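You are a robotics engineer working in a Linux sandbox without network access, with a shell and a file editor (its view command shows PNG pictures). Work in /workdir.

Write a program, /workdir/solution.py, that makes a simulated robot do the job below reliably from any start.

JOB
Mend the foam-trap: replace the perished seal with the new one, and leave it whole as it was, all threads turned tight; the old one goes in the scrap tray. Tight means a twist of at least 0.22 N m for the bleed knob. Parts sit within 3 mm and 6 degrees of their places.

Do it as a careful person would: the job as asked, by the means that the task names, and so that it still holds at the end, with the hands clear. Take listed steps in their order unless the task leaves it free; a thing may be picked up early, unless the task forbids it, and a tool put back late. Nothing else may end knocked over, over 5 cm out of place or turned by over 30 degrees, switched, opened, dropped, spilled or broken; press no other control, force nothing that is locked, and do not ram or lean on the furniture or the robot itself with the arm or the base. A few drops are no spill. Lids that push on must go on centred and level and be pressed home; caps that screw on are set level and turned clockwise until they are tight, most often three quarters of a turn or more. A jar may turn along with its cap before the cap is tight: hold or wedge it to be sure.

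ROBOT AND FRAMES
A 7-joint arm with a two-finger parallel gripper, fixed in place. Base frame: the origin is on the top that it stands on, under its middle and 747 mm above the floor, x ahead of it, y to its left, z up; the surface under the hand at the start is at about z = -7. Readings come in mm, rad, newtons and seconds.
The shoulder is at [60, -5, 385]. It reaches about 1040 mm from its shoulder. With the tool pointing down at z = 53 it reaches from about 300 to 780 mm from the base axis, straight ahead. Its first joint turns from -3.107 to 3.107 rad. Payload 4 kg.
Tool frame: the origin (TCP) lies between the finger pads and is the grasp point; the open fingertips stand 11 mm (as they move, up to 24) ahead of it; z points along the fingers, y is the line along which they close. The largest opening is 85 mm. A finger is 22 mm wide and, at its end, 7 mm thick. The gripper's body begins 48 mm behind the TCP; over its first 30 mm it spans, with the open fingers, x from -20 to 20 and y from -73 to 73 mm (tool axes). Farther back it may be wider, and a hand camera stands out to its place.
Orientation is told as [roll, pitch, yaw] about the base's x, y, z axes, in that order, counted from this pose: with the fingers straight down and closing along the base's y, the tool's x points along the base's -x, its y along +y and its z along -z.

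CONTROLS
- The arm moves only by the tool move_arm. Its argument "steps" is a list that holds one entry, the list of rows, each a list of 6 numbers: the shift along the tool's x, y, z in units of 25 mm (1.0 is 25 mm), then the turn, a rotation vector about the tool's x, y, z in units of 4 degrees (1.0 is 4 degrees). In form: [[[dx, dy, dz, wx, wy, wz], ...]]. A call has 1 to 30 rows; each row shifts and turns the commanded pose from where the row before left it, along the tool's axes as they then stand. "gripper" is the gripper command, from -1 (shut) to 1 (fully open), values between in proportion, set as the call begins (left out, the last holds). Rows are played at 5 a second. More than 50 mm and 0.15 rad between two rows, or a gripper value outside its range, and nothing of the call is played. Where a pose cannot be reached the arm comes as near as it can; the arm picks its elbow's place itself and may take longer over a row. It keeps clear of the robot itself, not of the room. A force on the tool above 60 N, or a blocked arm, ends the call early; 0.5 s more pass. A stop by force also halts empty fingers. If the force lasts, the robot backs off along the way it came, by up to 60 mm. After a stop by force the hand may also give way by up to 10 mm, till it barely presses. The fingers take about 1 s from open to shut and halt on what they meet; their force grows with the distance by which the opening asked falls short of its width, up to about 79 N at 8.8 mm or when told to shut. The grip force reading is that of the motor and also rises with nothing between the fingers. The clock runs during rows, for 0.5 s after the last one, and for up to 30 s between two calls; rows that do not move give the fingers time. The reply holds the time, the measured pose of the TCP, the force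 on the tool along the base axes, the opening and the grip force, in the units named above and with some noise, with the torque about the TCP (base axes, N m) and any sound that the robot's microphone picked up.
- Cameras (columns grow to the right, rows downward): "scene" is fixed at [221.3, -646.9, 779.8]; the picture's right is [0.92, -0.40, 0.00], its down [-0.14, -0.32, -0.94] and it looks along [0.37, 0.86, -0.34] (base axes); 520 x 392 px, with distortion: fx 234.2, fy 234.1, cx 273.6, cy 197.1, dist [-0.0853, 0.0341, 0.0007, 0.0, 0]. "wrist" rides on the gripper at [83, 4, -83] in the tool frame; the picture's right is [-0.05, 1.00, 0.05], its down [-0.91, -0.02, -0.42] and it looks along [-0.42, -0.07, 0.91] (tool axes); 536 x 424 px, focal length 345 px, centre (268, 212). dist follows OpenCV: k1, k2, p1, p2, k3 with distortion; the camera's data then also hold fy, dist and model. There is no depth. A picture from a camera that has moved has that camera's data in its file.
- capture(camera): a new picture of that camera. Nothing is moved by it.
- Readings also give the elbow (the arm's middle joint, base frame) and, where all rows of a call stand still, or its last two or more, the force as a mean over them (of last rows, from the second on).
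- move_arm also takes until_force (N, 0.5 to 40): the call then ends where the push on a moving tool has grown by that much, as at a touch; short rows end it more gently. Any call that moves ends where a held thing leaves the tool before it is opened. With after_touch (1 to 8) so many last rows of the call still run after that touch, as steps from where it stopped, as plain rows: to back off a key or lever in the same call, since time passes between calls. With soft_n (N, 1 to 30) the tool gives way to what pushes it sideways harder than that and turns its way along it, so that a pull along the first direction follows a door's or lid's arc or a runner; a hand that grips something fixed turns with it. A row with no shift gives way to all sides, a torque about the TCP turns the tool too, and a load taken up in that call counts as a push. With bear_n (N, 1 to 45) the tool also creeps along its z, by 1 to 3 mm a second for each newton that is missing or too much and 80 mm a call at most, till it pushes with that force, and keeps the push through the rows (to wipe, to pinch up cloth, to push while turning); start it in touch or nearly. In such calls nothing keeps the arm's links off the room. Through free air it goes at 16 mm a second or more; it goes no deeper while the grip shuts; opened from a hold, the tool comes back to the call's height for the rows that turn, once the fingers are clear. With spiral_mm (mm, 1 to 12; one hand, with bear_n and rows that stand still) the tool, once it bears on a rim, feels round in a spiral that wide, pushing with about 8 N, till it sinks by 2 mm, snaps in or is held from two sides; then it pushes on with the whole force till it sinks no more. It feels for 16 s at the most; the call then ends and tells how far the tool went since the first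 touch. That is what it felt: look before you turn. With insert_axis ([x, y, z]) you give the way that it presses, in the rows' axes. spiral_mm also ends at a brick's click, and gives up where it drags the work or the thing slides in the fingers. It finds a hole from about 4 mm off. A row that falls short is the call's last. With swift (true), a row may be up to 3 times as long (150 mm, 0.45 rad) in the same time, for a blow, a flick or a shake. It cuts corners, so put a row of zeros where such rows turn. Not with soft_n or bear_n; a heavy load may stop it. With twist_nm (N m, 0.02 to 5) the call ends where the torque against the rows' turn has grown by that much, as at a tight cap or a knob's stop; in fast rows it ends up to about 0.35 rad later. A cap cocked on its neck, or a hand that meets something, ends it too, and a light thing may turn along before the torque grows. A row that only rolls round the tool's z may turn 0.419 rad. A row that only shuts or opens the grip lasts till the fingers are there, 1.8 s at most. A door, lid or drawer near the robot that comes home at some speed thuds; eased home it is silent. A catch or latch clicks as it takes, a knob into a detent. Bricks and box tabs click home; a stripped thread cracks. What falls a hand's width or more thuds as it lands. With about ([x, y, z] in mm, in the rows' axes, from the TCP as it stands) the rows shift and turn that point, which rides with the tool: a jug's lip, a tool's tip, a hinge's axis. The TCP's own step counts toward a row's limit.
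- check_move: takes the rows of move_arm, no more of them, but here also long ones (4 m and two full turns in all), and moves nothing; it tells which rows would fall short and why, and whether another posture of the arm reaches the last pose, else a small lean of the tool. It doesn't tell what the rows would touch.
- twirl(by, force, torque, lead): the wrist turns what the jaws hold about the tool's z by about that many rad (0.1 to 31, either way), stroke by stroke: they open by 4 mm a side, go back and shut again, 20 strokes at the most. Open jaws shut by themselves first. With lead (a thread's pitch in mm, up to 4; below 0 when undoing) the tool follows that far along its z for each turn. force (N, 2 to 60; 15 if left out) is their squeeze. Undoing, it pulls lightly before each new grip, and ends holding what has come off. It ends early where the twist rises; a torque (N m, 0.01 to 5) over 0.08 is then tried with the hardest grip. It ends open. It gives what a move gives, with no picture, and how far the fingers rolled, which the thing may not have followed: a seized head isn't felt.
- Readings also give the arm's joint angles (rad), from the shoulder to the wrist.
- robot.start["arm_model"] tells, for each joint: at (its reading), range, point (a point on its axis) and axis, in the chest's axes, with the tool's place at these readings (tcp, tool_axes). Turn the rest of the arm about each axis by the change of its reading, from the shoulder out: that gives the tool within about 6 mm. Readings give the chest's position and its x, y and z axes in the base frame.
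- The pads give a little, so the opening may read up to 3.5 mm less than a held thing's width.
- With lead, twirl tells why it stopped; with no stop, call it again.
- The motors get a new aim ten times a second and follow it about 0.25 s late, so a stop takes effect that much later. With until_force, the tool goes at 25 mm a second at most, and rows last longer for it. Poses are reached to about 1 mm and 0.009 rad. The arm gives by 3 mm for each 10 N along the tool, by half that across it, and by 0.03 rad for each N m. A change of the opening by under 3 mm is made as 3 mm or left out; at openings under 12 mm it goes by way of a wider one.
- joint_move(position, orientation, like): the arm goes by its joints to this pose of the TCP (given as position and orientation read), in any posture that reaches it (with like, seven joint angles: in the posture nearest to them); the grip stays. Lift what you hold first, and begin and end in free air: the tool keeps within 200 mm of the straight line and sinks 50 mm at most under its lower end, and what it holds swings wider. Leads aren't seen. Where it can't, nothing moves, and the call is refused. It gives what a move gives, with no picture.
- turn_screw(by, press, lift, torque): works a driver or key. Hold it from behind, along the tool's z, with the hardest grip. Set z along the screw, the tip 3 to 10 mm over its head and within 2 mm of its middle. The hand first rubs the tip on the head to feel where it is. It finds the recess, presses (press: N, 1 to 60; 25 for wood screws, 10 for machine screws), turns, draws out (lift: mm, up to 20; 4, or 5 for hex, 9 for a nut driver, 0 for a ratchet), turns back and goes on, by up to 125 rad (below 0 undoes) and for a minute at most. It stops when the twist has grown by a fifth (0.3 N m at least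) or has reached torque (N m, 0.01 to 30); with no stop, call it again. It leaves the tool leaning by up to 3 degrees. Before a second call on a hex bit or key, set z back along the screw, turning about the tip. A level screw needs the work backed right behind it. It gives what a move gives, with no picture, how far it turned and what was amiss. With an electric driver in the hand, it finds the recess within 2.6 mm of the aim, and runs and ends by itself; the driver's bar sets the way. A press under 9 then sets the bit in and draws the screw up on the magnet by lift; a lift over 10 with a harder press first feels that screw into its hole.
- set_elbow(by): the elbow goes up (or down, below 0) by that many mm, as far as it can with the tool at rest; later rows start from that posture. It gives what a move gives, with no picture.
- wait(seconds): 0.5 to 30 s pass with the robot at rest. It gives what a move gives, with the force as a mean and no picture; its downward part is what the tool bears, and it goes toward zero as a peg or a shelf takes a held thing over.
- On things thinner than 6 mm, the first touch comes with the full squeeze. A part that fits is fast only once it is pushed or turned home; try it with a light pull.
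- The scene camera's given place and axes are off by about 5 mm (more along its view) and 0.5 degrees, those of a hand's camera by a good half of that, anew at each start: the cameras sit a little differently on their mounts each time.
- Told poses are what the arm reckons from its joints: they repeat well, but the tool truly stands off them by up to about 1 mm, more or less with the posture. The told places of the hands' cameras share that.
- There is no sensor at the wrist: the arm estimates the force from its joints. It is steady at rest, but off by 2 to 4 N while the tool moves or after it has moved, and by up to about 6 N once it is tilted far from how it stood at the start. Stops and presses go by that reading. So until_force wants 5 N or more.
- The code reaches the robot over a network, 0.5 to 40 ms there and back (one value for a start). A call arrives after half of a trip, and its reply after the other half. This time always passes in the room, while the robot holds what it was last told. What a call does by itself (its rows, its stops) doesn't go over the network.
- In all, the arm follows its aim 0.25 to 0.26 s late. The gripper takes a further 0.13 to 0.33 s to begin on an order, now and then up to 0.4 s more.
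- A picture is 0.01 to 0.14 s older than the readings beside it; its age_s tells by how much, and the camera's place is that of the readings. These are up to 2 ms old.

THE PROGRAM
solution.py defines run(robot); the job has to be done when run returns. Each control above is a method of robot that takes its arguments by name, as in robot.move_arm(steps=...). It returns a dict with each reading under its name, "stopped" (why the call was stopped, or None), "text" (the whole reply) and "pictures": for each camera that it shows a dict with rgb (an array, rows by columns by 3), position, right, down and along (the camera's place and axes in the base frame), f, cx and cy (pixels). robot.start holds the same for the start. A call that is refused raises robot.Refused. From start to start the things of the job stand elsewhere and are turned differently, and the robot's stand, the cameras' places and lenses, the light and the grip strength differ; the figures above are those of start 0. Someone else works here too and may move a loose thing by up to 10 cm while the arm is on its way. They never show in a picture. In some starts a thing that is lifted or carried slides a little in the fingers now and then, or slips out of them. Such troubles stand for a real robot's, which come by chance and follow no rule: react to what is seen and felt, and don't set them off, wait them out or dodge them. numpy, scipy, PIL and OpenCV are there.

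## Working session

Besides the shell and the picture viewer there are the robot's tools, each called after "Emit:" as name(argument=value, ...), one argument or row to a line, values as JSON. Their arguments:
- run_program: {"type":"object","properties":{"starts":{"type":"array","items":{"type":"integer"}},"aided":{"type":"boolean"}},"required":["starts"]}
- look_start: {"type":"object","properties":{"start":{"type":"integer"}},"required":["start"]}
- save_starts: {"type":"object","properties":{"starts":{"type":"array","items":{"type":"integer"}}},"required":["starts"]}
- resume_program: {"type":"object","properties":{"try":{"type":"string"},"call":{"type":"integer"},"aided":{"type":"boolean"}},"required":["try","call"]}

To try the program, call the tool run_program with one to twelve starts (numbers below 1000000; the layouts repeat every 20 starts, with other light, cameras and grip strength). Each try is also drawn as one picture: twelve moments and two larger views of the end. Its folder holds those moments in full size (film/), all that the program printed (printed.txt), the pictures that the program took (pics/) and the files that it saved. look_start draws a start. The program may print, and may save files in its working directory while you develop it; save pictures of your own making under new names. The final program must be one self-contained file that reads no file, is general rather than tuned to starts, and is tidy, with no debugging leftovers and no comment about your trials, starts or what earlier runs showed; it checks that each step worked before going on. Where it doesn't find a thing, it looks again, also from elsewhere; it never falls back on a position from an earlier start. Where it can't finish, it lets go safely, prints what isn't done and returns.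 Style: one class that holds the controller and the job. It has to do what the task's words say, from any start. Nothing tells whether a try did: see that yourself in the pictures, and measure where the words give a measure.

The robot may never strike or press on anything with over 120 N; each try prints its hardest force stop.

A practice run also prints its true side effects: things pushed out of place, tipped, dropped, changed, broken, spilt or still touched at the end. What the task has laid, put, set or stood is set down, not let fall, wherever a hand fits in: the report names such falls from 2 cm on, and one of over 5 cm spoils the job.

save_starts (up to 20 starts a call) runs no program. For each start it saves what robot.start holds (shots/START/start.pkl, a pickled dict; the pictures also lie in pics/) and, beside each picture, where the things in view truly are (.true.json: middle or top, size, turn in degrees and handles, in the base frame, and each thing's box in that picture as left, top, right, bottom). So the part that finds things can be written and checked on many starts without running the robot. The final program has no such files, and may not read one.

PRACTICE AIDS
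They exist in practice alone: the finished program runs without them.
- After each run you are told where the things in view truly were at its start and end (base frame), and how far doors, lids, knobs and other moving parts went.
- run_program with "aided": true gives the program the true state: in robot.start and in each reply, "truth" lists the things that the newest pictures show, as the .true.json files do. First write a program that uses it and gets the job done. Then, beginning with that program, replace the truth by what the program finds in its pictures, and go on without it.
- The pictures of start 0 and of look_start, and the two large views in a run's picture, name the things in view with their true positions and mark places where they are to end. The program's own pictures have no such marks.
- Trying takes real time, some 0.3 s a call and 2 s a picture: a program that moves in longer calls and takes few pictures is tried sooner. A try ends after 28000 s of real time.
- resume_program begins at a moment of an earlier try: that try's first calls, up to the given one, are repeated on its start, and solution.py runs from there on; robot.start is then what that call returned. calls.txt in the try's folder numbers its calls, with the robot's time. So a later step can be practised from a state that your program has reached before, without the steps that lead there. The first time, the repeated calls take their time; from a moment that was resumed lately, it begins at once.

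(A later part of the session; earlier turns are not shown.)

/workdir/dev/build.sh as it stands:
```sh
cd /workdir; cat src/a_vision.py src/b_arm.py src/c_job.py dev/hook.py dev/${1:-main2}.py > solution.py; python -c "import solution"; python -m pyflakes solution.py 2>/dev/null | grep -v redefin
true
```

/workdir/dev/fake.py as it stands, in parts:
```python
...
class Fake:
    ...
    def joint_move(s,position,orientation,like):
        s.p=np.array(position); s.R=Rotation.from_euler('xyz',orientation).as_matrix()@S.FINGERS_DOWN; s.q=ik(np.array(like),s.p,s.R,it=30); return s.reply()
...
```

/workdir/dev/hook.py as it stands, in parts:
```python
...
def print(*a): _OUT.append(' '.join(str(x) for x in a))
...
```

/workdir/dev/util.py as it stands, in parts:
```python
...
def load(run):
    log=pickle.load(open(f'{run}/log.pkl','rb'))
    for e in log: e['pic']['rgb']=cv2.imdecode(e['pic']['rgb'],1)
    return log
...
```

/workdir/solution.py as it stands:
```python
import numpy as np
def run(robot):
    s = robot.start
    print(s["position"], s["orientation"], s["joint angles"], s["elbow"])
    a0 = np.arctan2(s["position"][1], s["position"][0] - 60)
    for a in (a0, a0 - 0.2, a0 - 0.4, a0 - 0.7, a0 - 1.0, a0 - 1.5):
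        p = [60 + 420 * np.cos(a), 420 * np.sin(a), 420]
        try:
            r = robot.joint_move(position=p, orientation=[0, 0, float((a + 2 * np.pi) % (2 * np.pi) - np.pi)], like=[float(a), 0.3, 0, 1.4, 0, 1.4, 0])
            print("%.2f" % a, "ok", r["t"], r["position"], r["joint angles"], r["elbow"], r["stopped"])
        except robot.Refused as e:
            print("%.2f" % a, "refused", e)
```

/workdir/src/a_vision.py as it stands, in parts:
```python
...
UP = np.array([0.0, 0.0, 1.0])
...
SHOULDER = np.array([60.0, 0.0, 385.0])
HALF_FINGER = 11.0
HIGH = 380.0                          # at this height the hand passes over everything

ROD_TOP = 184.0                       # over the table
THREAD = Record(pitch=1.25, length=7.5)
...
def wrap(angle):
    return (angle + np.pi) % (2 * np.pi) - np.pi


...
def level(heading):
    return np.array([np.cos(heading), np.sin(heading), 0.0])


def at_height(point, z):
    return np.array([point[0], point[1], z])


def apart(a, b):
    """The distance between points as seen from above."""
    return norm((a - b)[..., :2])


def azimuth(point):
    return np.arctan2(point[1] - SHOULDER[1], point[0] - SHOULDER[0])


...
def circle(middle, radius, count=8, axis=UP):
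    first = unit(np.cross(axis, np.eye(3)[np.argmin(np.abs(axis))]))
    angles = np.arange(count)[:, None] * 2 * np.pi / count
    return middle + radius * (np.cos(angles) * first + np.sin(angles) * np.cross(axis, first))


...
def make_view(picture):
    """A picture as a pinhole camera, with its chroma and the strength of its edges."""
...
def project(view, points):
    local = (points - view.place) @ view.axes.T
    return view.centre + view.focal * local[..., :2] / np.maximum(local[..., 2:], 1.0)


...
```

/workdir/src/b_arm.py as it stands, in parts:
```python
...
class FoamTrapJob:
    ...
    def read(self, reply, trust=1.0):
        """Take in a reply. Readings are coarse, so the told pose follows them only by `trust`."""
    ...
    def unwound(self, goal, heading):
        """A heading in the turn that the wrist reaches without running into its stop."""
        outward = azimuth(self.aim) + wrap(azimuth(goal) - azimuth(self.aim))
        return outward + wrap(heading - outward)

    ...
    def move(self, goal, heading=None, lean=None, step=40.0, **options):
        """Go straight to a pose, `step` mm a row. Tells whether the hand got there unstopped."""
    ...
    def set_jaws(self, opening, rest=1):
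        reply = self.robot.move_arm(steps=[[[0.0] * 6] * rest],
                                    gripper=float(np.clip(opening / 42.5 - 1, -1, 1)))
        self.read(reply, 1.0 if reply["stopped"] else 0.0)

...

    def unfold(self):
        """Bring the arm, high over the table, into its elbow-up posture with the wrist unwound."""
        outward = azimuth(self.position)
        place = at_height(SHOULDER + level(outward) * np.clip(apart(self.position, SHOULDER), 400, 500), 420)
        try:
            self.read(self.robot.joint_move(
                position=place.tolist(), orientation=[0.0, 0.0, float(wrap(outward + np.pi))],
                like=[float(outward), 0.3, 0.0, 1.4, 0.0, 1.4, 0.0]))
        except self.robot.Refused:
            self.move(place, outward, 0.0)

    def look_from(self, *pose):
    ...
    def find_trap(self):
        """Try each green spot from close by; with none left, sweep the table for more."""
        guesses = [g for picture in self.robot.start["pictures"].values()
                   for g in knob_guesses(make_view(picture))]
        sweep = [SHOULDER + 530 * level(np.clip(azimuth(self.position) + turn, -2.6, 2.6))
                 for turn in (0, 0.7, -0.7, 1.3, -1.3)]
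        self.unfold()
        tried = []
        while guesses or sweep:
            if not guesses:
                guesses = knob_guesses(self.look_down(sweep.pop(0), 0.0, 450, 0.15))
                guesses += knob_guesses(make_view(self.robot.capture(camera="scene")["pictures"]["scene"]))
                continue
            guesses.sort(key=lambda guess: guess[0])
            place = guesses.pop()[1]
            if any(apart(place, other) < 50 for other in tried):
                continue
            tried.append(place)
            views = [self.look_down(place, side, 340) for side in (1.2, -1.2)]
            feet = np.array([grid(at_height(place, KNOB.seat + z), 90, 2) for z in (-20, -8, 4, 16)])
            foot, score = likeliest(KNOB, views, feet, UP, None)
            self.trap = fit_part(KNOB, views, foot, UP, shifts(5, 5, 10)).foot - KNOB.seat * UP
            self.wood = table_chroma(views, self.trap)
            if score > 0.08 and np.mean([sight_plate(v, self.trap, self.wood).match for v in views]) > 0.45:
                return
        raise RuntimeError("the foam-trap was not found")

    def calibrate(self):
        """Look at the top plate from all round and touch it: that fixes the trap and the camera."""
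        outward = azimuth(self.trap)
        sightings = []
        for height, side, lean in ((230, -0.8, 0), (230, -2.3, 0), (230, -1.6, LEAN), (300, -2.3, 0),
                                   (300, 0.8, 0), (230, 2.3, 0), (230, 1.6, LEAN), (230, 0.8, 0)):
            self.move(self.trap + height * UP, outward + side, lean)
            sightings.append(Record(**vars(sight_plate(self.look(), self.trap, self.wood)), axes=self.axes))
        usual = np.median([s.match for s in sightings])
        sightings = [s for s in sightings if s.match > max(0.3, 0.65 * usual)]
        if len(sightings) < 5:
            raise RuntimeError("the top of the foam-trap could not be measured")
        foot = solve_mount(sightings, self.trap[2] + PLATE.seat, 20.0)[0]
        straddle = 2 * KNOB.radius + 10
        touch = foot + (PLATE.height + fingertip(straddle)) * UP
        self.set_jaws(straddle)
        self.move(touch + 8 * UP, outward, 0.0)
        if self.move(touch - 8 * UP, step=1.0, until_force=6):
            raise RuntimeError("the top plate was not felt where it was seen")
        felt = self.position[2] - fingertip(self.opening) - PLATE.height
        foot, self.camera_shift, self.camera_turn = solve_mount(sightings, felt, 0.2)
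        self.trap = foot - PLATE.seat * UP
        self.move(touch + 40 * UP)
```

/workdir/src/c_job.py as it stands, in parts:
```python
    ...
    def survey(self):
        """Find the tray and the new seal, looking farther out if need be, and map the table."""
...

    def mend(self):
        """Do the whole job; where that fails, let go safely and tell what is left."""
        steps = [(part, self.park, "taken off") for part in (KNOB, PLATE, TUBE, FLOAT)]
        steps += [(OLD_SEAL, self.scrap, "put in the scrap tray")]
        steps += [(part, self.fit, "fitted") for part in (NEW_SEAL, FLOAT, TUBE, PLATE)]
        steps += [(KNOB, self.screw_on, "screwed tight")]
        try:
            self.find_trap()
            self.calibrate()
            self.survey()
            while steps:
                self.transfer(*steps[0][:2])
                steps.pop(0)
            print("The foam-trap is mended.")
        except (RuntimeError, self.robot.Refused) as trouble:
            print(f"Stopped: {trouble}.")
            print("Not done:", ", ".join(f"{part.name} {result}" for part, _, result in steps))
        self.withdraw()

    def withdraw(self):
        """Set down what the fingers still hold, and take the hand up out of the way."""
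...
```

```bash
cd /workdir && cp dev/final_v33.py solution.py; python - <<'EOF'
import glob,pickle,numpy as np,json
for f in sorted(glob.glob('shots/*/start.pkl'),key=lambda f:(int(f.split('/')[1])%20,int(f.split('/')[1]))):
    if int(f.split('/')[1])<100: continue
    s=pickle.load(open(f,'rb')); p=s['position']
    print(f.split('/')[1], np.round(p), '%.2f'%np.arctan2(p[1],p[0]-60), np.round(s['joint angles'],1))
print({k:np.round(v,3).tolist() for k,v in s['arm_model'].items() if k in('range',)})
# mast flange
for n,(u,v) in (('044',(1490-1206,232)),('046',(32,474-318)),('049',(470-402,432-318))):
    j=json.load(open('runs/033_start132/pics/%s_wrist.json'%n)); u*=4/3; v*=4/3
    r=np.array(j['along'])+np.array(j['right'])*(u-j['cx'])/j['f']+np.array(j['down'])*(v-j['cy'])/j['f']; p=np.array(j['position'])
    print(n,[np.round(p+r*(z-p[2])/r[2]) for z in (0,60,100,130)])
EOF
```

```text
201 [435. 150. 382.] 0.38 [-0.3  0.4 -1.   1.6  0.4  1.3  2.4]
221 [ 70. 369. 472.] 1.54 [ 1.4  0.1 -0.1  1.5  0.   1.5  1.6]
241 [457.  57. 459.] 0.14 [-0.7  0.6 -1.5  1.4  0.6  1.7  2.4]
261 [345. 303. 445.] 0.82 [ 0.8  0.3 -0.1  1.4  0.   1.5  2.3]
281 [196. 413. 404.] 1.25 [ 1.2  0.3 -0.1  1.5  0.   1.3  1.9]
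204 [ 334. -294.  368.] -0.82 [-0.7  0.3  0.1  1.7 -0.   1.2 -2.3]
224 [ 208. -410.  428.] -1.23 [-1.2  0.3  0.1  1.4 -0.   1.4 -1.9]
205 [475. 264. 414.] 0.57 [ 0.4  0.5 -0.3  1.3  0.1  1.4  2.5]
225 [458. 293. 361.] 0.63 [ 0.5  0.5 -0.3  1.4  0.1  1.3  2.4]
245 [508. 192. 436.] 0.40 [ 0.   0.5 -0.7  1.2  0.3  1.5  2.5]
206 [ 402. -223.  411.] -0.58 [-0.3  0.2  0.4  1.6 -0.1  1.3 -2.5]
226 [ 383. -255.  466.] -0.67 [-0.4  0.2  0.3  1.4 -0.1  1.5 -2.4]
208 [ 164. -430.  444.] -1.33 [-1.1  0.3  0.4  1.4 -0.1  1.5 -1.7]
228 [ 204. -412.  416.] -1.23 [-1.2  0.3  0.1  1.5 -0.   1.4 -1.9]
248 [ -89. -366.  459.] -1.96 [-1.9  0.2  0.1  1.5 -0.   1.5 -1.2]
172 [-198.  320.  410.] 2.25 [ 2.4  0.3  0.2  1.6 -0.1  1.3  0.9]
192 [-200.  319.  395.] 2.26 [ 2.4  0.3  0.2  1.6 -0.1  1.3  0.9]
212 [254. 357. 445.] 1.07 [ 1.   0.2 -0.   1.5  0.   1.4  2.1]
232 [-34. 442. 445.] 1.78 [ 1.7  0.3 -0.1  1.3  0.   1.5  1.3]
252 [352. 263. 474.] 0.73 [ 0.6  0.2 -0.2  1.4  0.   1.5  2.4]
272 [331. 319. 375.] 0.87 [ 0.8  0.3 -0.   1.6  0.   1.2  2.3]
292 [213. 407. 379.] 1.21 [ 1.2  0.3 -0.   1.5  0.   1.3  1.9]
312 [321. 388. 405.] 0.98 [ 1.   0.4  0.1  1.4 -0.   1.4  2.2]
332 [ 22. 376. 468.] 1.67 [ 1.3  0.2 -0.4  1.5  0.1  1.5  1.4]
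352 [182. 423. 384.] 1.29 [ 1.2  0.3 -0.1  1.5  0.   1.3  1.8]
372 [ 53. 457. 408.] 1.59 [ 1.5  0.4 -0.1  1.4  0.   1.4  1.5]
392 [ 48. 374. 470.] 1.60 [ 1.1  0.2 -0.6  1.5  0.1  1.5  1.4]
412 [104. 446. 439.] 1.47 [ 1.5  0.3  0.1  1.4 -0.   1.5  1.7]
432 [-204.  316.  421.] 2.27 [ 2.4  0.2  0.2  1.5 -0.   1.4  0.9]
452 [-27. 376. 440.] 1.80 [ 1.7  0.2 -0.1  1.5  0.   1.4  1.3]
472 [-31. 375. 421.] 1.81 [ 1.7  0.2 -0.1  1.6  0.   1.4  1.3]
492 [161. 430. 400.] 1.34 [ 1.3  0.3 -0.1  1.5  0.   1.3  1.8]
512 [-38. 375. 466.] 1.83 [ 1.3  0.2 -0.7  1.5  0.2  1.5  1.2]
532 [  9. 430. 424.] 1.69 [ 1.7  0.3 -0.   1.4  0.   1.4  1.4]
552 [319. 286. 433.] 0.83 [ 0.8  0.2 -0.   1.6  0.   1.4  2.3]
218 [260. 358. 446.] 1.06 [ 1.   0.2 -0.1  1.5  0.   1.4  2.1]
238 [137. 351. 453.] 1.35 [ 1.3  0.1 -0.   1.6  0.   1.4  1.8]
258 [490. 233. 423.] 0.50 [ 0.3  0.4 -0.2  1.2  0.1  1.5  2.6]
278 [125. 443. 412.] 1.42 [ 1.4  0.3 -0.   1.4  0.   1.4  1.7]
298 [ 66. 455. 398.] 1.56 [ 1.5  0.4 -0.1  1.4  0.   1.3  1.6]
{'range': [[-3.054, 3.054], [-2.199, 2.199], [-3.054, 3.054], [0.035, 2.531], [-3.054, 3.054], [-2.042, 2.042], [-3.054, 3.054]]}
044 [array([-83.,  82.,   0.]), array([-63., 131.,  60.]), array([-49., 164., 100.]), array([-39., 188., 130.])]
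046 [array([-65.,  75.,   0.]), array([-61., 124.,  60.]), array([-59., 156., 100.]), array([-58., 181., 130.])]
049 [array([-48., 114.,   0.]), array([-51., 142.,  60.]), array([-53., 161., 100.]), array([-54., 175., 130.])]
```

```bash
cd /workdir && python - <<'EOF'
import cv2,numpy as np,json,sys
sys.path.insert(0,'.')
import solution as S
def load(f):
    j=json.load(open(f[:-4]+'.json')); im=cv2.imread(f); j['rgb']=im[...,::-1]; v=S.make_view(j)
    if j.get('dist') is not None:
        K=np.array([[v.focal[0],0,v.centre[0]],[0,v.focal[1],v.centre[1]],[0,0,1]]); im=cv2.undistort(im,K,np.array(j['dist'],float))
    return v,im
ims=[]
for f in ['shots/172/pics/000_scene.png','shots/252/pics/000_scene.png','shots/452/pics/000_scene.png','runs/033_start132/pics/044_wrist.png','shots/172/pics/000_wrist.png','shots/452/pics/000_wrist.png']:
    v,im=load(f)
    for z in range(100,1000,100):
        p=S.project(v,np.array([-54.,161,z])); cv2.circle(im,tuple(np.clip(p,-999,999).round().astype(int).tolist()),2,(0,255,0),-1)
    print(v.place)
    ims.append(cv2.resize(im,(536,424)))
cv2.imwrite('dev/t.png',np.vstack([np.hstack(ims[:3]),np.hstack(ims[3:])]))
EOF
```

```text
[ 399.1 -646.6  783. ]
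[ 400.4 -646.7  622.4]
[ 399.3 -496.6  623.2]
[ 81.6 479.1 484.1]
[-277.2  321.   490.8]
[-107.4  373.1  519.7]
```

View /workdir/dev/t.png

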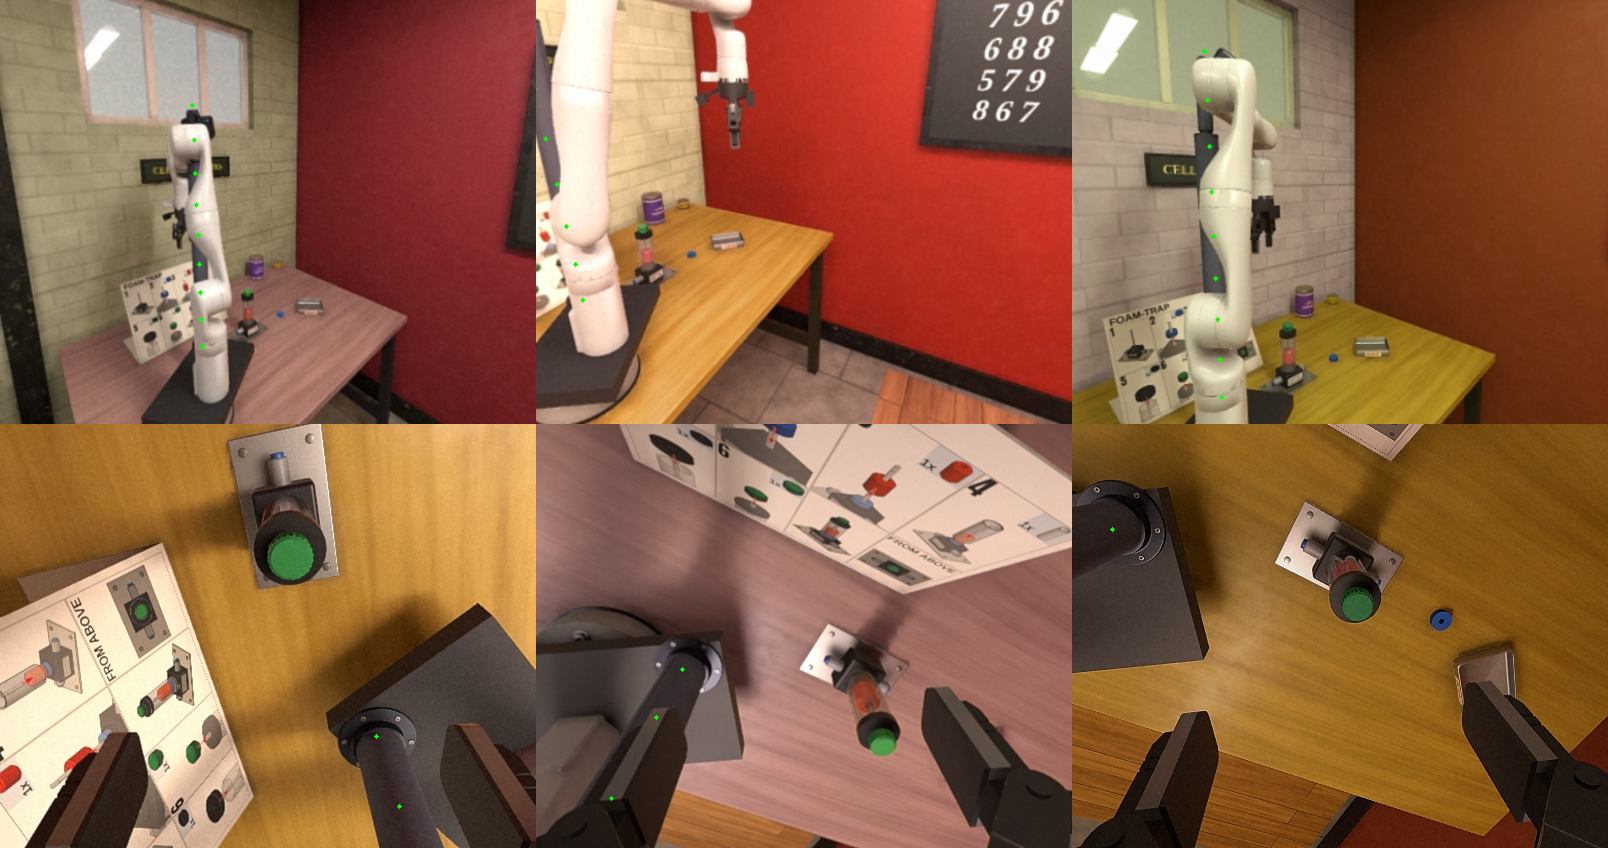

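```bash
cd /workdir && cat > dev/main8.py <<'EOF'
def _main(job):
    def jm(az, radius, z, lean, like):
        p = at_height(SHOULDER + level(az) * radius, z)
        try:
            job.read(job.robot.joint_move(position=p.tolist(), orientation=[0.0, float(lean), float(wrap(az + np.pi))], like=[float(az)] + like))
            _b.print('ok', az, radius, job.joints, job.robot.last['elbow'], job.robot.last['t']); return True
        except job.robot.Refused as e:
            _b.print('refused', az, radius, e); return False
    U, F = [0.3, 0, 1.4, 0, 1.4, 0], [-0.6, 0, 1.6, 0, 1.8, 0]
    if not jm(2.85, 400, 450, 0, U):
        _b.print(job.move(at_height(SHOULDER + level(2.85) * 400, 450), 2.85, 0.0), job.joints)
    if not jm(1.0, 420, 420, 0, U):
        if not jm(1.0, 100, 650, 0.35, F):
            jm(2.85, 100, 650, 0.35, F)
            if not jm(1.0, 420, 420, 0, U):
                jm(1.0, 100, 650, 0.35, F)
        jm(1.0, 420, 420, 0, U)
EOF
sh dev/build.sh main8
```

```text
(no output)
```

Emit:
run_program(
  starts=[132,172],
  aided=true,
)

```text
start 132: the program ran to its end; ended at 20 s after 2 calls; force stops 0; side effects: none; picture: runs/038_start132/film.png
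truly, at the start (base frame, mm): seal middle [144.0, 574.0, 2.0], turned -63.0 degrees; float middle [31.0, 414.0, 87.0], turned 57.0 degrees; sight tube middle [31.0, 414.0, 101.0], turned 57.0 degrees; top plate middle [31.0, 414.0, 159.0], turned 57.0 degrees; bleed knob middle [31.0, 414.0, 180.0], turned 160.0 degrees; perished seal middle [31.0, 414.0, 60.0], turned 57.0 degrees; scrap tray top [277.0, 664.0, 0.0], turned 12.0 degrees; leaflet middle [-287.0, 356.0, 128.0], turned 60.0 degrees
truly, at the end (base frame, mm): seal middle [144.0, 574.0, 2.0], turned -63.0 degrees; float middle [31.0, 414.0, 87.0], turned 57.0 degrees; sight tube middle [31.0, 414.0, 101.0], turned 57.0 degrees; top plate middle [31.0, 414.0, 159.0], turned 57.0 degrees; bleed knob middle [31.0, 414.0, 180.0], turned 160.0 degrees; perished seal middle [31.0, 414.0, 60.0], turned 57.0 degrees; scrap tray top [277.0, 664.0, 0.0], turned 12.0 degrees
ok 2.85 400 [ 2.78  0.21 -0.09  1.48  0.02  1.45 -0.02] [-21.0, 37.0, 796.0] 3.3
ok 1.0 420 [ 0.9   0.27 -0.13  1.5   0.04  1.37 -0.04] [133.8, 85.3, 790.0] 19.9

END 10 s 86 MB

start 172: the program ran to its end; ended at 16 s after 2 calls; force stops 0; side effects: none; picture: runs/038_start172/film.png
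truly, at the start (base frame, mm): seal middle [144.0, 574.0, 2.0], turned -63.0 degrees; float middle [31.0, 414.0, 87.0], turned 57.0 degrees; sight tube middle [31.0, 414.0, 101.0], turned 57.0 degrees; top plate middle [31.0, 414.0, 159.0], turned 57.0 degrees; bleed knob middle [31.0, 414.0, 180.0], turned 160.0 degrees; perished seal middle [31.0, 414.0, 60.0], turned 57.0 degrees; scrap tray top [277.0, 664.0, 0.0], turned 12.0 degrees; leaflet middle [-287.0, 356.0, 128.0], turned 60.0 degrees
truly, at the end (base frame, mm): seal middle [144.0, 574.0, 2.0], turned -63.0 degrees; float middle [31.0, 414.0, 87.0], turned 57.0 degrees; sight tube middle [31.0, 414.0, 101.0], turned 57.0 degrees; top plate middle [31.0, 414.0, 159.0], turned 57.0 degrees; bleed knob middle [31.0, 414.0, 180.0], turned 160.0 degrees; perished seal middle [31.0, 414.0, 60.0], turned 57.0 degrees; scrap tray top [277.0, 664.0, 0.0], turned 12.0 degrees
ok 2.85 400 [ 2.79  0.21 -0.07  1.48  0.02  1.45 -0.01] [-20.9, 35.0, 796.0] 3.5
ok 1.0 420 [ 0.98  0.27 -0.02  1.5   0.01  1.38 -0.  ] [126.8, 89.8, 790.0] 15.6

END 8 s 86 MB
```

```bash
cd /workdir && cat > dev/main8.py <<'EOF'
def _main(job):
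    def jm(az, radius, z, lean, like):
        p = at_height(SHOULDER + level(az) * radius, z)
        try:
            job.read(job.robot.joint_move(position=p.tolist(), orientation=[0.0, float(lean), float(wrap(az + np.pi))], like=[float(az)] + like))
            _b.print('ok', az, radius, job.joints, job.robot.last['elbow'], job.robot.last['t']); return True
        except job.robot.Refused as e:
            _b.print('refused', az, radius, e); return False
    U, F = [0.3, 0, 1.4, 0, 1.4, 0], [-0.6, 0, 1.6, 0, 1.8, 0]
    jm(2.8, 400, 450, 0, U)
    jm(2.8, 100, 650, 0.35, F)
    jm(1.2, 100, 650, 0.35, F)
    jm(1.2, 420, 420, 0, U)
EOF
sh dev/build.sh main8; python - <<'EOF'
import cv2,numpy as np
cv2.imwrite('dev/t.png',np.vstack([cv2.imread('runs/038_start%d/film.png'%s)[:600] for s in (132,)]))
EOF
```

```text
(no output)
```

Emit:
run_program(
  starts=[192,432],
  aided=true,
)

```text
start 192: the program ran to its end; ended at 14 s after 4 calls; force stops 0; side effects: none; picture: runs/039_start192/film.png
truly, at the start (base frame, mm): seal middle [144.0, 574.0, 2.0], turned -63.0 degrees; float middle [31.0, 414.0, 87.0], turned 57.0 degrees; sight tube middle [31.0, 414.0, 101.0], turned 57.0 degrees; top plate middle [31.0, 414.0, 159.0], turned 57.0 degrees; bleed knob middle [31.0, 414.0, 180.0], turned 160.0 degrees; perished seal middle [31.0, 414.0, 60.0], turned 57.0 degrees; scrap tray top [277.0, 664.0, 0.0], turned 12.0 degrees; leaflet middle [-287.0, 356.0, 128.0], turned 60.0 degrees
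truly, at the end (base frame, mm): seal middle [144.0, 574.0, 2.0], turned -63.0 degrees; float middle [31.0, 414.0, 87.0], turned 57.0 degrees; sight tube middle [31.0, 414.0, 101.0], turned 57.0 degrees; top plate middle [31.0, 414.0, 159.0], turned 57.0 degrees; bleed knob middle [31.0, 414.0, 180.0], turned 160.0 degrees; perished seal middle [31.0, 414.0, 60.0], turned 57.0 degrees; scrap tray top [277.0, 664.0, 0.0], turned 12.0 degrees
ok 2.8 400 [ 2.77  0.21 -0.03  1.48  0.01  1.45 -0.01] [-20.1, 37.0, 796.0] 3.5
ok 2.8 100 [ 2.62 -0.61  0.01  1.45 -0.07  1.96  0.15] [272.0, -115.0, 730.0] 6.2
ok 1.2 100 [ 1.19 -0.61  0.01  1.45 -0.01  1.96  0.02] [-25.2, -224.2, 731.0] 10.6
ok 1.2 420 [ 1.13  0.27 -0.09  1.49  0.03  1.38 -0.02] [114.0, 100.3, 789.8] 13.5

END 9 s 86 MB

start 432: the program ran to its end; ended at 14 s after 4 calls; force stops 0; side effects: none; picture: runs/039_start432/film.png
truly, at the start (base frame, mm): seal middle [144.0, 574.0, 2.0], turned -63.0 degrees; float middle [31.0, 414.0, 87.0], turned 57.0 degrees; sight tube middle [31.0, 414.0, 101.0], turned 57.0 degrees; top plate middle [31.0, 414.0, 159.0], turned 57.0 degrees; bleed knob middle [31.0, 414.0, 180.0], turned 160.0 degrees; perished seal middle [31.0, 414.0, 60.0], turned 57.0 degrees; scrap tray top [277.0, 664.0, 0.0], turned 12.0 degrees; leaflet middle [-287.0, 356.0, 128.0], turned 60.0 degrees
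truly, at the end (base frame, mm): seal middle [144.0, 574.0, 2.0], turned -63.0 degrees; float middle [31.0, 414.0, 87.0], turned 57.0 degrees; sight tube middle [31.0, 414.0, 101.0], turned 57.0 degrees; top plate middle [31.0, 414.0, 159.0], turned 57.0 degrees; bleed knob middle [31.0, 414.0, 180.0], turned 160.0 degrees; perished seal middle [31.0, 414.0, 60.0], turned 57.0 degrees; scrap tray top [277.0, 664.0, 0.0], turned 12.0 degrees
ok 2.8 400 [ 2.77  0.21 -0.04  1.48  0.01  1.45 -0.01] [-20.1, 37.2, 795.9] 3.4
ok 2.8 100 [ 2.62 -0.61  0.    1.45 -0.06  1.96  0.15] [271.1, -115.9, 729.9] 6.2
ok 1.2 100 [ 1.18 -0.61  0.01  1.45 -0.01  1.96  0.02] [-26.0, -223.8, 731.0] 10.6
ok 1.2 420 [ 1.13  0.27 -0.09  1.49  0.02  1.38 -0.02] [114.0, 100.1, 790.1] 13.5

END 8 s 86 MB
```

View /workdir/dev/t.png

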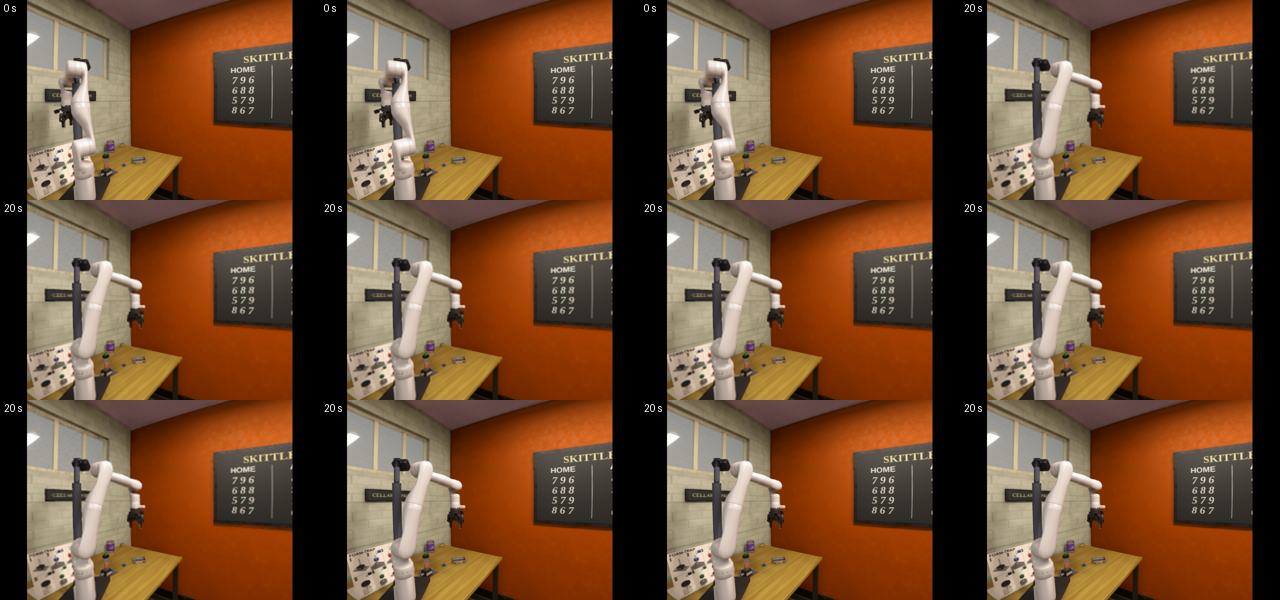

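```bash
cd /workdir && python - <<'EOF'
import glob
def rep(old,new):
    hits=[f for f in glob.glob('src/*.py') if old in open(f).read()]
    assert len(hits)==1 and open(hits[0]).read().count(old)==1,(old,hits)
    s=open(hits[0]).read(); open(hits[0],'w').write(s.replace(old,new))
rep('''HIGH = 380.0                          # at this height the hand passes over everything
''','''HIGH = 380.0                          # at this height the hand passes over everything
MAST = 2.15                           # the azimuth of the robot's own mast, which the arm cannot swing past
''')
rep('''    def unfold(self):
        """Bring the arm, high over the table, into its elbow-up posture with the wrist unwound."""
        outward = azimuth(self.position)
        place = at_height(SHOULDER + level(outward) * np.clip(apart(self.position, SHOULDER), 400, 500), 420)
        try:
            self.read(self.robot.joint_move(
                position=place.tolist(), orientation=[0.0, 0.0, float(wrap(outward + np.pi))],
                like=[float(outward), 0.3, 0.0, 1.4, 0.0, 1.4, 0.0]))
        except self.robot.Refused:
            self.move(place, outward, 0.0)
''','''    def swing(self, outward, reach, height, lean=0.0):
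        """Go by the joints to a pose, with the elbow up and the wrist unwound."""
        place = at_height(SHOULDER + reach * level(outward), height)
        try:
            self.read(self.robot.joint_move(
                position=place.tolist(), orientation=[0.0, lean, float(wrap(outward + np.pi))],
                like=[float(outward), 0.3, 0.0, 1.4, 0.0, 1.4, 0.0]))
        except self.robot.Refused:
            self.move(place, outward, lean)

    def unfold(self):
        """Bring the arm into an easy posture high over the table. From behind the mast it comes
        round with the hand drawn in over the shoulder."""
        outward, reach = min(azimuth(self.position), MAST - 0.95), apart(self.position, SHOULDER)
        if min(azimuth(self.position), self.joints[0]) > MAST - 0.1:
            self.swing(MAST + 0.65, 400, 450)
            for side in (MAST + 0.65, outward):
                self.swing(side, 100, 650, 0.35)
        self.swing(outward, np.clip(reach, 400, 500), 420)
''')
rep('''        sweep = [SHOULDER + 530 * level(np.clip(azimuth(self.position) + turn, -2.6, 2.6))
                 for turn in (0, 0.7, -0.7, 1.3, -1.3)]
        self.unfold()
''','''        self.unfold()
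        sweep = [SHOULDER + 530 * level(np.clip(azimuth(self.position) + turn, -2.6, MAST - 0.5))
                 for turn in (0, 0.7, -0.7, 1.3, -1.3)]
''')
rep('''        self.move(touch + 8 * UP, outward, 0.0)
        if self.move(touch - 8 * UP, step=1.0, until_force=6):
''','''        if not self.move(touch + 8 * UP, outward, 0.0) or self.move(touch - 8 * UP, step=1.0, until_force=6):
''')
rep('''    def mend(self):
''','''    def prepare(self, tries=2):
        """Find and measure the things; if that fails, start afresh."""
        self.camera_shift, self.camera_turn = np.zeros(3), np.zeros(3)
        try:
            self.find_trap()
            self.calibrate()
            self.survey()
        except RuntimeError as setback:
            if tries == 1:
                raise
            print(f"Looking round: {setback}; trying again.")
            self.withdraw()
            self.set_jaws(85)
            self.prepare(tries - 1)

    def mend(self):
''')
rep('''        try:
            self.find_trap()
            self.calibrate()
            self.survey()
            while steps:''','''        try:
            self.prepare()
            while steps:''')
EOF
grep -n "swing" src/*.py; sh dev/build.sh main2
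```

```text
src/a_vision.py:20:MAST = 2.15                           # the azimuth of the robot's own mast, which the arm cannot swing past
src/a_vision.py:95:    """How far the fingertips stand ahead of the TCP; their links swing on an arc."""
src/b_arm.py:141:                swing = abs((elbow - SHOULDER) @ level(azimuth(pose[0]) + np.pi / 2))
src/b_arm.py:144:                strains.append(max(0.0, (0.35 - margin) / 0.3, straight, (swing - 170) / 180, rolled))
src/b_arm.py:188:    def swing(self, outward, reach, height, lean=0.0):
src/b_arm.py:203:            self.swing(MAST + 0.65, 400, 450)
src/b_arm.py:205:                self.swing(side, 100, 650, 0.35)
src/b_arm.py:206:        self.swing(outward, np.clip(reach, 400, 500), 420)
```

Emit:
run_program(
  starts=[132,172,232,452,512,392],
  aided=true,
)

```text
start 132: the program ran to its end; ended at 837 s after 280 calls; force stops 0; side effects: none; picture: runs/040_start132/film.png
truly, at the start (base frame, mm): seal middle [144.0, 574.0, 2.0], turned -63.0 degrees; float middle [31.0, 414.0, 87.0], turned 57.0 degrees; sight tube middle [31.0, 414.0, 101.0], turned 57.0 degrees; top plate middle [31.0, 414.0, 159.0], turned 57.0 degrees; bleed knob middle [31.0, 414.0, 180.0], turned 160.0 degrees; perished seal middle [31.0, 414.0, 60.0], turned 57.0 degrees; scrap tray top [277.0, 664.0, 0.0], turned 12.0 degrees; leaflet middle [-287.0, 356.0, 128.0], turned 60.0 degrees
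truly, at the end (base frame, mm): float middle [31.0, 415.0, 87.0], turned 114.0 degrees; sight tube middle [31.0, 414.0, 101.0], turned 58.0 degrees; top plate middle [31.0, 414.0, 159.0], turned 58.0 degrees; bleed knob middle [31.0, 414.0, 179.0], turned -168.0 degrees; scrap tray top [277.0, 666.0, 0.0], turned 12.0 degrees; leaflet middle [-287.0, 356.0, 128.0], turned 60.0 degrees
The new seal: it left the fingers; trying again.
The foam-trap is mended.
END 774 s 261 MB

start 172: the program ran to its end; ended at 777 s after 258 calls; force stops 0; side effects: none; picture: runs/040_start172/film.png
truly, at the start (base frame, mm): seal middle [144.0, 574.0, 2.0], turned -63.0 degrees; float middle [31.0, 414.0, 87.0], turned 57.0 degrees; sight tube middle [31.0, 414.0, 101.0], turned 57.0 degrees; top plate middle [31.0, 414.0, 159.0], turned 57.0 degrees; bleed knob middle [31.0, 414.0, 180.0], turned 160.0 degrees; perished seal middle [31.0, 414.0, 60.0], turned 57.0 degrees; scrap tray top [277.0, 664.0, 0.0], turned 12.0 degrees; leaflet middle [-287.0, 356.0, 128.0], turned 60.0 degrees
truly, at the end (base frame, mm): float middle [32.0, 413.0, 87.0], turned 47.0 degrees; sight tube middle [31.0, 413.0, 101.0], turned 59.0 degrees; top plate middle [30.0, 413.0, 159.0], turned 58.0 degrees; bleed knob middle [31.0, 414.0, 179.0], turned -155.0 degrees; perished seal middle [276.0, 666.0, 6.0], turned -52.0 degrees; scrap tray top [277.0, 665.0, 0.0], turned 12.0 degrees; leaflet middle [-287.0, 356.0, 128.0], turned 60.0 degrees
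The foam-trap is mended.
END 705 s 228 MB

start 232: the program ran to its end; ended at 754 s after 249 calls; force stops 0; side effects: none; picture: runs/040_start232/film.png
truly, at the start (base frame, mm): seal middle [144.0, 574.0, 2.0], turned -63.0 degrees; float middle [31.0, 414.0, 87.0], turned 57.0 degrees; sight tube middle [31.0, 414.0, 101.0], turned 57.0 degrees; top plate middle [31.0, 414.0, 159.0], turned 57.0 degrees; bleed knob middle [31.0, 414.0, 180.0], turned 160.0 degrees; perished seal middle [31.0, 414.0, 60.0], turned 57.0 degrees; scrap tray top [277.0, 664.0, 0.0], turned 12.0 degrees
truly, at the end (base frame, mm): seal middle [31.0, 413.0, 60.0], turned 107.0 degrees; float middle [30.0, 415.0, 87.0], turned 113.0 degrees; sight tube middle [31.0, 414.0, 101.0], turned 57.0 degrees; top plate middle [31.0, 413.0, 159.0], turned 57.0 degrees; bleed knob middle [31.0, 414.0, 179.0], turned -154.0 degrees; perished seal middle [274.0, 666.0, 6.0], turned -51.0 degrees; scrap tray top [277.0, 665.0, 0.0], turned 12.0 degrees; leaflet middle [-287.0, 356.0, 128.0], turned 60.0 degrees
The foam-trap is mended.
END 706 s 229 MB

start 452: the program ran to its end; ended at 734 s after 224 calls; force stops 0; side effects: none; picture: runs/040_start452/film.png
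truly, at the start (base frame, mm): seal middle [144.0, 574.0, 2.0], turned -63.0 degrees; float middle [31.0, 414.0, 87.0], turned 57.0 degrees; sight tube middle [31.0, 414.0, 101.0], turned 57.0 degrees; top plate middle [31.0, 414.0, 159.0], turned 57.0 degrees; bleed knob middle [31.0, 414.0, 180.0], turned 160.0 degrees; perished seal middle [31.0, 414.0, 60.0], turned 57.0 degrees; scrap tray top [277.0, 664.0, 0.0], turned 12.0 degrees; leaflet middle [-287.0, 356.0, 128.0], turned 60.0 degrees
truly, at the end (base frame, mm): seal middle [31.0, 414.0, 60.0], turned 107.0 degrees; float middle [30.0, 414.0, 87.0], turned 135.0 degrees; sight tube middle [31.0, 414.0, 101.0], turned 58.0 degrees; top plate middle [30.0, 414.0, 159.0], turned 58.0 degrees; bleed knob middle [31.0, 414.0, 179.0], turned -157.0 degrees; perished seal middle [276.0, 666.0, 6.0], turned -64.0 degrees; scrap tray top [277.0, 664.0, 0.0], turned 12.0 degrees; leaflet middle [-287.0, 356.0, 128.0], turned 60.0 degrees
The foam-trap is mended.
END 710 s 229 MB

start 512: the program ran to its end; ended at 785 s after 252 calls; force stops 0; side effects: none; picture: runs/040_start512/film.png
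truly, at the start (base frame, mm): seal middle [144.0, 574.0, 2.0], turned -63.0 degrees; float middle [31.0, 414.0, 87.0], turned 57.0 degrees; sight tube middle [31.0, 414.0, 101.0], turned 57.0 degrees; top plate middle [31.0, 414.0, 159.0], turned 57.0 degrees; bleed knob middle [31.0, 414.0, 180.0], turned 160.0 degrees; scrap tray top [277.0, 664.0, 0.0], turned 12.0 degrees
truly, at the end (base frame, mm): float middle [31.0, 413.0, 87.0], turned 129.0 degrees; sight tube middle [31.0, 414.0, 101.0], turned 60.0 degrees; top plate middle [31.0, 413.0, 159.0], turned 58.0 degrees; bleed knob middle [31.0, 414.0, 179.0], turned -145.0 degrees; perished seal middle [275.0, 664.0, 6.0], turned -52.0 degrees; scrap tray top [277.0, 664.0, 0.0], turned 12.0 degrees; leaflet middle [-287.0, 356.0, 128.0], turned 60.0 degrees
The foam-trap is mended.
END 746 s 234 MB

start 392: the program ran to its end; ended at 864 s after 305 calls; force stops 0; side effects: none; picture: runs/040_start392/film.png
truly, at the start (base frame, mm): seal middle [144.0, 574.0, 2.0], turned -63.0 degrees; float middle [31.0, 414.0, 87.0], turned 57.0 degrees; sight tube middle [31.0, 414.0, 101.0], turned 57.0 degrees; top plate middle [31.0, 414.0, 159.0], turned 57.0 degrees; bleed knob middle [31.0, 414.0, 180.0], turned 160.0 degrees; scrap tray top [277.0, 664.0, 0.0], turned 12.0 degrees
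truly, at the end (base frame, mm): float middle [30.0, 414.0, 87.0], turned -7.0 degrees; sight tube middle [31.0, 414.0, 101.0], turned 60.0 degrees; top plate middle [31.0, 414.0, 159.0], turned 57.0 degrees; bleed knob middle [31.0, 414.0, 179.0], turned -152.0 degrees; perished seal middle [276.0, 664.0, 6.0], turned -166.0 degrees; scrap tray top [277.0, 664.0, 0.0], turned 12.0 degrees; leaflet middle [-287.0, 356.0, 128.0], turned 60.0 degrees
The sight tube: it left the fingers; trying again.
The foam-trap is mended.
END 832 s 235 MB
```

```bash
cd /workdir && cat src/a_vision.py src/b_arm.py src/c_job.py > solution.py; for d in runs/040_*; do echo $d; grep "joint_move\|EX {'out\|trying again\|Stopped\|CRASH" $d/trace.txt | sed 's/ F \[.*Mz [-0-9.]* w [0-9.]* [-0-9.]*//; s/out of reach, approached as far as the arm can//' | cut -c1-220; done
```

```text
runs/040_start132
    #1 joint_move 3.3 [-317.3, 134.1, 450.3] q [2.707, 0.213, -0.117, 1.477, 0.026, 1.45, -0.017]  
    #2 joint_move 6.1 [-33.8, 33.0, 650.1] q [2.541, -0.609, 0.005, 1.445, -0.091, 1.962, 0.213]  
    #3 joint_move 10.2 [95.9, 93.6, 649.9] q [1.194, -0.606, 0.007, 1.443, -0.005, 1.955, 0.014]  
    #4 joint_move 13.1 [209.2, 385.1, 419.6] q [1.141, 0.253, -0.079, 1.52, 0.024, 1.367, -0.023]  
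The new seal: it left the fingers; trying again.
runs/040_start172
    #1 joint_move 3.5 [-316.8, 134.1, 450.4] q [2.779, 0.213, -0.028, 1.475, 0.01, 1.456, -0.002]  
    #2 joint_move 6.3 [-34.3, 33.0, 650.0] q [2.62, -0.607, 0.005, 1.445, -0.063, 1.958, 0.148]  
    #3 joint_move 10.7 [96.2, 93.9, 649.7] q [1.183, -0.607, 0.005, 1.447, -0.005, 1.95, 0.017]  
    #4 joint_move 13.5 [209.1, 383.2, 420.1] q [1.133, 0.253, -0.08, 1.518, 0.019, 1.374, -0.016]  
    #59 joint_move 260.2 [218.8, 408.6, 420.0] q [1.171, 0.316, -0.037, 1.433, 0.012, 1.396, -0.01]  EX {'stops so far': 3}
runs/040_start232
    #1 joint_move 4.6 [224.2, 420.9, 419.9] q [1.199, 0.34, 0.003, 1.396, 0.0, 1.401, 0.005]  
runs/040_start392
    #1 joint_move 4.9 [205.5, 372.3, 419.8] q [1.124, 0.223, -0.086, 1.559, 0.016, 1.358, -0.014]  
The sight tube: it left the fingers; trying again.
runs/040_start452
    #1 joint_move 4.6 [205.1, 372.8, 420.4] q [1.168, 0.222, -0.038, 1.559, 0.01, 1.36, -0.005]  
runs/040_start512
    #1 joint_move 4.1 [205.2, 373.1, 420.4] q [1.126, 0.229, -0.093, 1.552, 0.023, 1.367, -0.021]  
```

```bash
cd /workdir && grep -n "^    #\(4[5-9]\|5[0-9]\|6[0-6]\) \|@5[0-9] \|@6[0-6] " runs/040_start172/trace.txt | grep -v "likeliest\|fit_part" | cut -c1-300; echo; grep -h "^    #.*twirl" runs/040_*/trace.txt | grep "STOP" | sed 's/.*STOP//' | cut -c1-100 | sed 's/EX.*//' | sort | uniq -c
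```

```text
59:    #45 twirl 150.9 [30.8, 413.5, 201.2] F [-1.3, -0.3, -1.1] Mz -0.1 w 47.2 0.0 q [0.904, 0.986, -1.311, 1.88, 1.052, 1.197, 2.873]  EX {'fingers rolled': -13.265, 'strokes': 5}
63:    #47 move_arm 157.5 [31.1, 413.9, 201.9] F [-2.1, 2.0, 0.2] Mz 0.03 w 47.2 0.0 q [1.307, 0.579, -0.473, 1.894, 0.372, 0.756, 0.0]  
64:    #48 move_arm 158.6 [31.5, 413.8, 200.4] F [-0.6, 1.2, -1.0] Mz -0.23 w 47.2 0.3 q [1.37, 0.564, -0.377, 1.899, 0.293, 0.737, -0.278]  
66:    #49 twirl 223.4 [30.7, 413.5, 202.6] F [0.3, 0.5, 1.3] Mz 0.03 w 45.5 0.1 q [0.904, 0.96, -1.288, 1.885, 1.033, 1.168, 2.89]  EX {'fingers rolled': -13.265, 'strokes': 5}
69:          @50 spot_on_rod (bleed knob,view) -> 7.33  TRUE [ 31. 414. 174.] tilt 0
70:    #51 move_arm 229.9 [30.6, 413.3, 202.6] F [0.3, 1.2, 0.9] Mz -0.1 w 45.5 0.1 q [1.351, 0.564, -0.41, 1.899, 0.323, 0.745, -0.066]  
71:    #52 move_arm 230.8 [31.1, 413.5, 202.4] F [-2.6, 0.5, -1.0] Mz 0.07 w 45.8 0.2 q [1.393, 0.553, -0.347, 1.897, 0.271, 0.738, -0.251]  
72:        @52 reach_knob ({heading=1.64 lean=0.00 width=32.00 foot=[0. 0. 0.] up=[0. 0. 1.] tcp=[ 0.    0.   27.58] axis=[0. 0. 1.] makeshift=False cost=0.00}) -> 7.33 
73:    #53 twirl 241.9 [31.4, 413.2, 207.7] F [-0.3, 1.2, 0.1] Mz 0.02 w 31.5 97.8 q [0.894, 0.956, -1.3, 1.878, 1.016, 1.175, 2.911] STOP it has come off its thread and is still held EX {'fingers rolled': -3.84, 'strokes': 2}
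75:        @53 note_grip (bleed knob,{heading=1.64 lean=0.00 width=32.00 foot=[0. 0. 0.] up=[0. 0. 1.] tcp=[ 0.    0.   27.58] axis=[0. 0. 1.] makeshift=False cost=0.00}) -> None  TRUE [ 31. 414. 174.] tilt 0
76:      @53 unscrew ({heading=1.64 lean=0.00 width=32.00 foot=[0. 0. 0.] up=[0. 0. 1.] tcp=[ 0.    0.   27.58] axis=[0. 0. 1.] makeshift=False cost=0.00}) -> None 
77:    #54 move_arm 243.0 [31.9, 413.4, 231.7] F [-0.7, 0.2, -0.6] Mz 0.0 w 31.5 97.5 q [0.876, 0.922, -1.339, 1.848, 0.969, 1.218, 2.944]  
78:      @54 lift_clear () -> True 
79:    @54 take_off (bleed knob) -> None  TRUE [ 31. 414. 174.] tilt 0
80:      @54 best_heading (45) -> (0.33,1.62) 
81:    #55 move_arm 250.1 [30.9, 428.9, 228.2] F [-0.4, -0.2, 1.1] Mz -0.06 w 31.5 97.6 q [1.335, 0.546, -0.435, 1.819, 0.298, 0.841, -0.012]  
82:    #56 move_arm 253.9 [31.9, 437.0, 226.7] F [1.5, 0.2, 0.3] Mz -0.09 w 31.5 97.7 q [1.655, 0.517, 0.035, 1.806, -0.028, 0.819, -1.478] STOP stopped in row 17: the arm was blocked (arm near the robot's body); the commanded pose is now the measured one EX {'stops so far': 1}
83:    #57 move_arm 254.6 [31.9, 437.1, 226.7] F [-1.2, 1.3, -0.5] Mz -0.01 w 31.5 97.8 q [1.655, 0.517, 0.035, 1.806, -0.028, 0.819, -1.478] STOP stopped in row 1: the arm was blocked (arm near the robot's body); the commanded pose is now the measured one EX {'stops so far': 2}
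84:    #58 move_arm 255.3 [31.9, 437.3, 227.1] F [-1.3, 0.6, -0.9] Mz -0.06 w 31.5 97.1 q [1.653, 0.515, 0.035, 1.806, -0.028, 0.819, -1.48] STOP stopped in row 1: the arm was blocked (arm near the robot's body); the commanded pose is now the measured one EX {'stops so far': 3}
85:    #59 joint_move 260.2 [218.8, 408.6, 420.0] F [0.7, 0.2, -0.8] Mz 0.03 w 31.5 97.8 q [1.171, 0.316, -0.037, 1.433, 0.012, 1.396, -0.01]  EX {'stops so far': 3}
86:        @59 swing (1.20,438.20,420) -> None 
87:      @59 unfold () -> None 
88:    #60 move_arm 263.0 [30.7, 595.1, 67.3] F [0.1, 0.2, 0.4] Mz 0.01 w 31.5 97.8 q [1.56, 1.061, -0.115, 1.269, 0.14, 0.815, -0.091]  EX {'stops so far': 3}
89:    #61 move_arm 267.7 [31.6, 594.8, 23.7] F [-0.6, 0.9, 0.3] Mz -0.14 w 31.5 97.8 q [1.562, 1.14, -0.108, 1.255, 0.145, 0.754, -0.094] STOP stopped in row 21: the force on the tool changed by as much as was asked; the commanded pose now lies on the r EX {'stops so far': 3}
90:    #62 move_arm 269.0 [31.6, 594.8, 23.6] F [-0.5, 1.0, -0.2] Mz -0.14 w 54.2 0.1 q [1.562, 1.14, -0.108, 1.255, 0.145, 0.754, -0.094]  EX {'stops so far': 3}
91:    #63 move_arm 270.1 [31.8, 594.6, 63.9] F [0.0, -0.3, -0.3] Mz -0.24 w 54.2 0.6 q [1.557, 1.066, -0.117, 1.267, 0.141, 0.813, -0.093]  EX {'stops so far': 3}
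92:        @63 let_go () -> None 
93:            @64 find_part (bleed knob,0.00) -> {part=bleed knob place=[ 31.53 595.07  -4.65] axis=[0. 0. 1.] fallen=False merit=1.23 score=0.48 handicap=0.00}  TRUE [ 31. 595.  -4.] tilt 0
94:          @64 spot (bleed knob,8,0.66) -> True  TRUE [ 31. 595.  -4.] tilt 0
95:        @64 spot_again ({part=bleed knob place=[ 31.09 593.57  -4.81] fallen=False}) -> True 
96:      @64 set_down (bleed knob) -> None  TRUE [ 31. 595.  -4.] tilt 0
97:    @64 park (bleed knob) -> None  TRUE [ 31. 595.  -4.] tilt 0
98:  @64 transfer (bleed knob,) -> None  TRUE [ 31. 595.  -4.] tilt 0
99:    #65 move_arm 271.5 [31.8, 594.8, 64.0] F [0.0, -0.3, -0.5] Mz -0.24 w 78.0 0.4 q [1.557, 1.068, -0.117, 1.267, 0.141, 0.813, -0.093]  EX {'stops so far': 3}
100:      @65 best_grip (top plate,52.00) -> {heading=1.64 lean=0.00 width=56.00 foot=[0. 0. 0.] up=[0. 0. 1.] tcp=[ 0.    0.   22.93] axis=[0. 0. 1.] makeshift=False cost=0.00}  TRUE [ 31. 414. 150.] tilt 0
101:    #66 move_arm 273.7 [31.7, 594.4, 199.1] F [0.6, 0.0, 0.6] Mz 0.11 w 78.0 0.0 q [1.545, 0.867, -0.147, 1.208, 0.127, 1.073, -0.08]  EX {'stops so far': 3}

      6  it has come off its thread and is still held 
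      1  it turns too hard, or the strokes slip, at about 0.84 N m 
      6  the twist at the wrist rose to the torque asked for 
```

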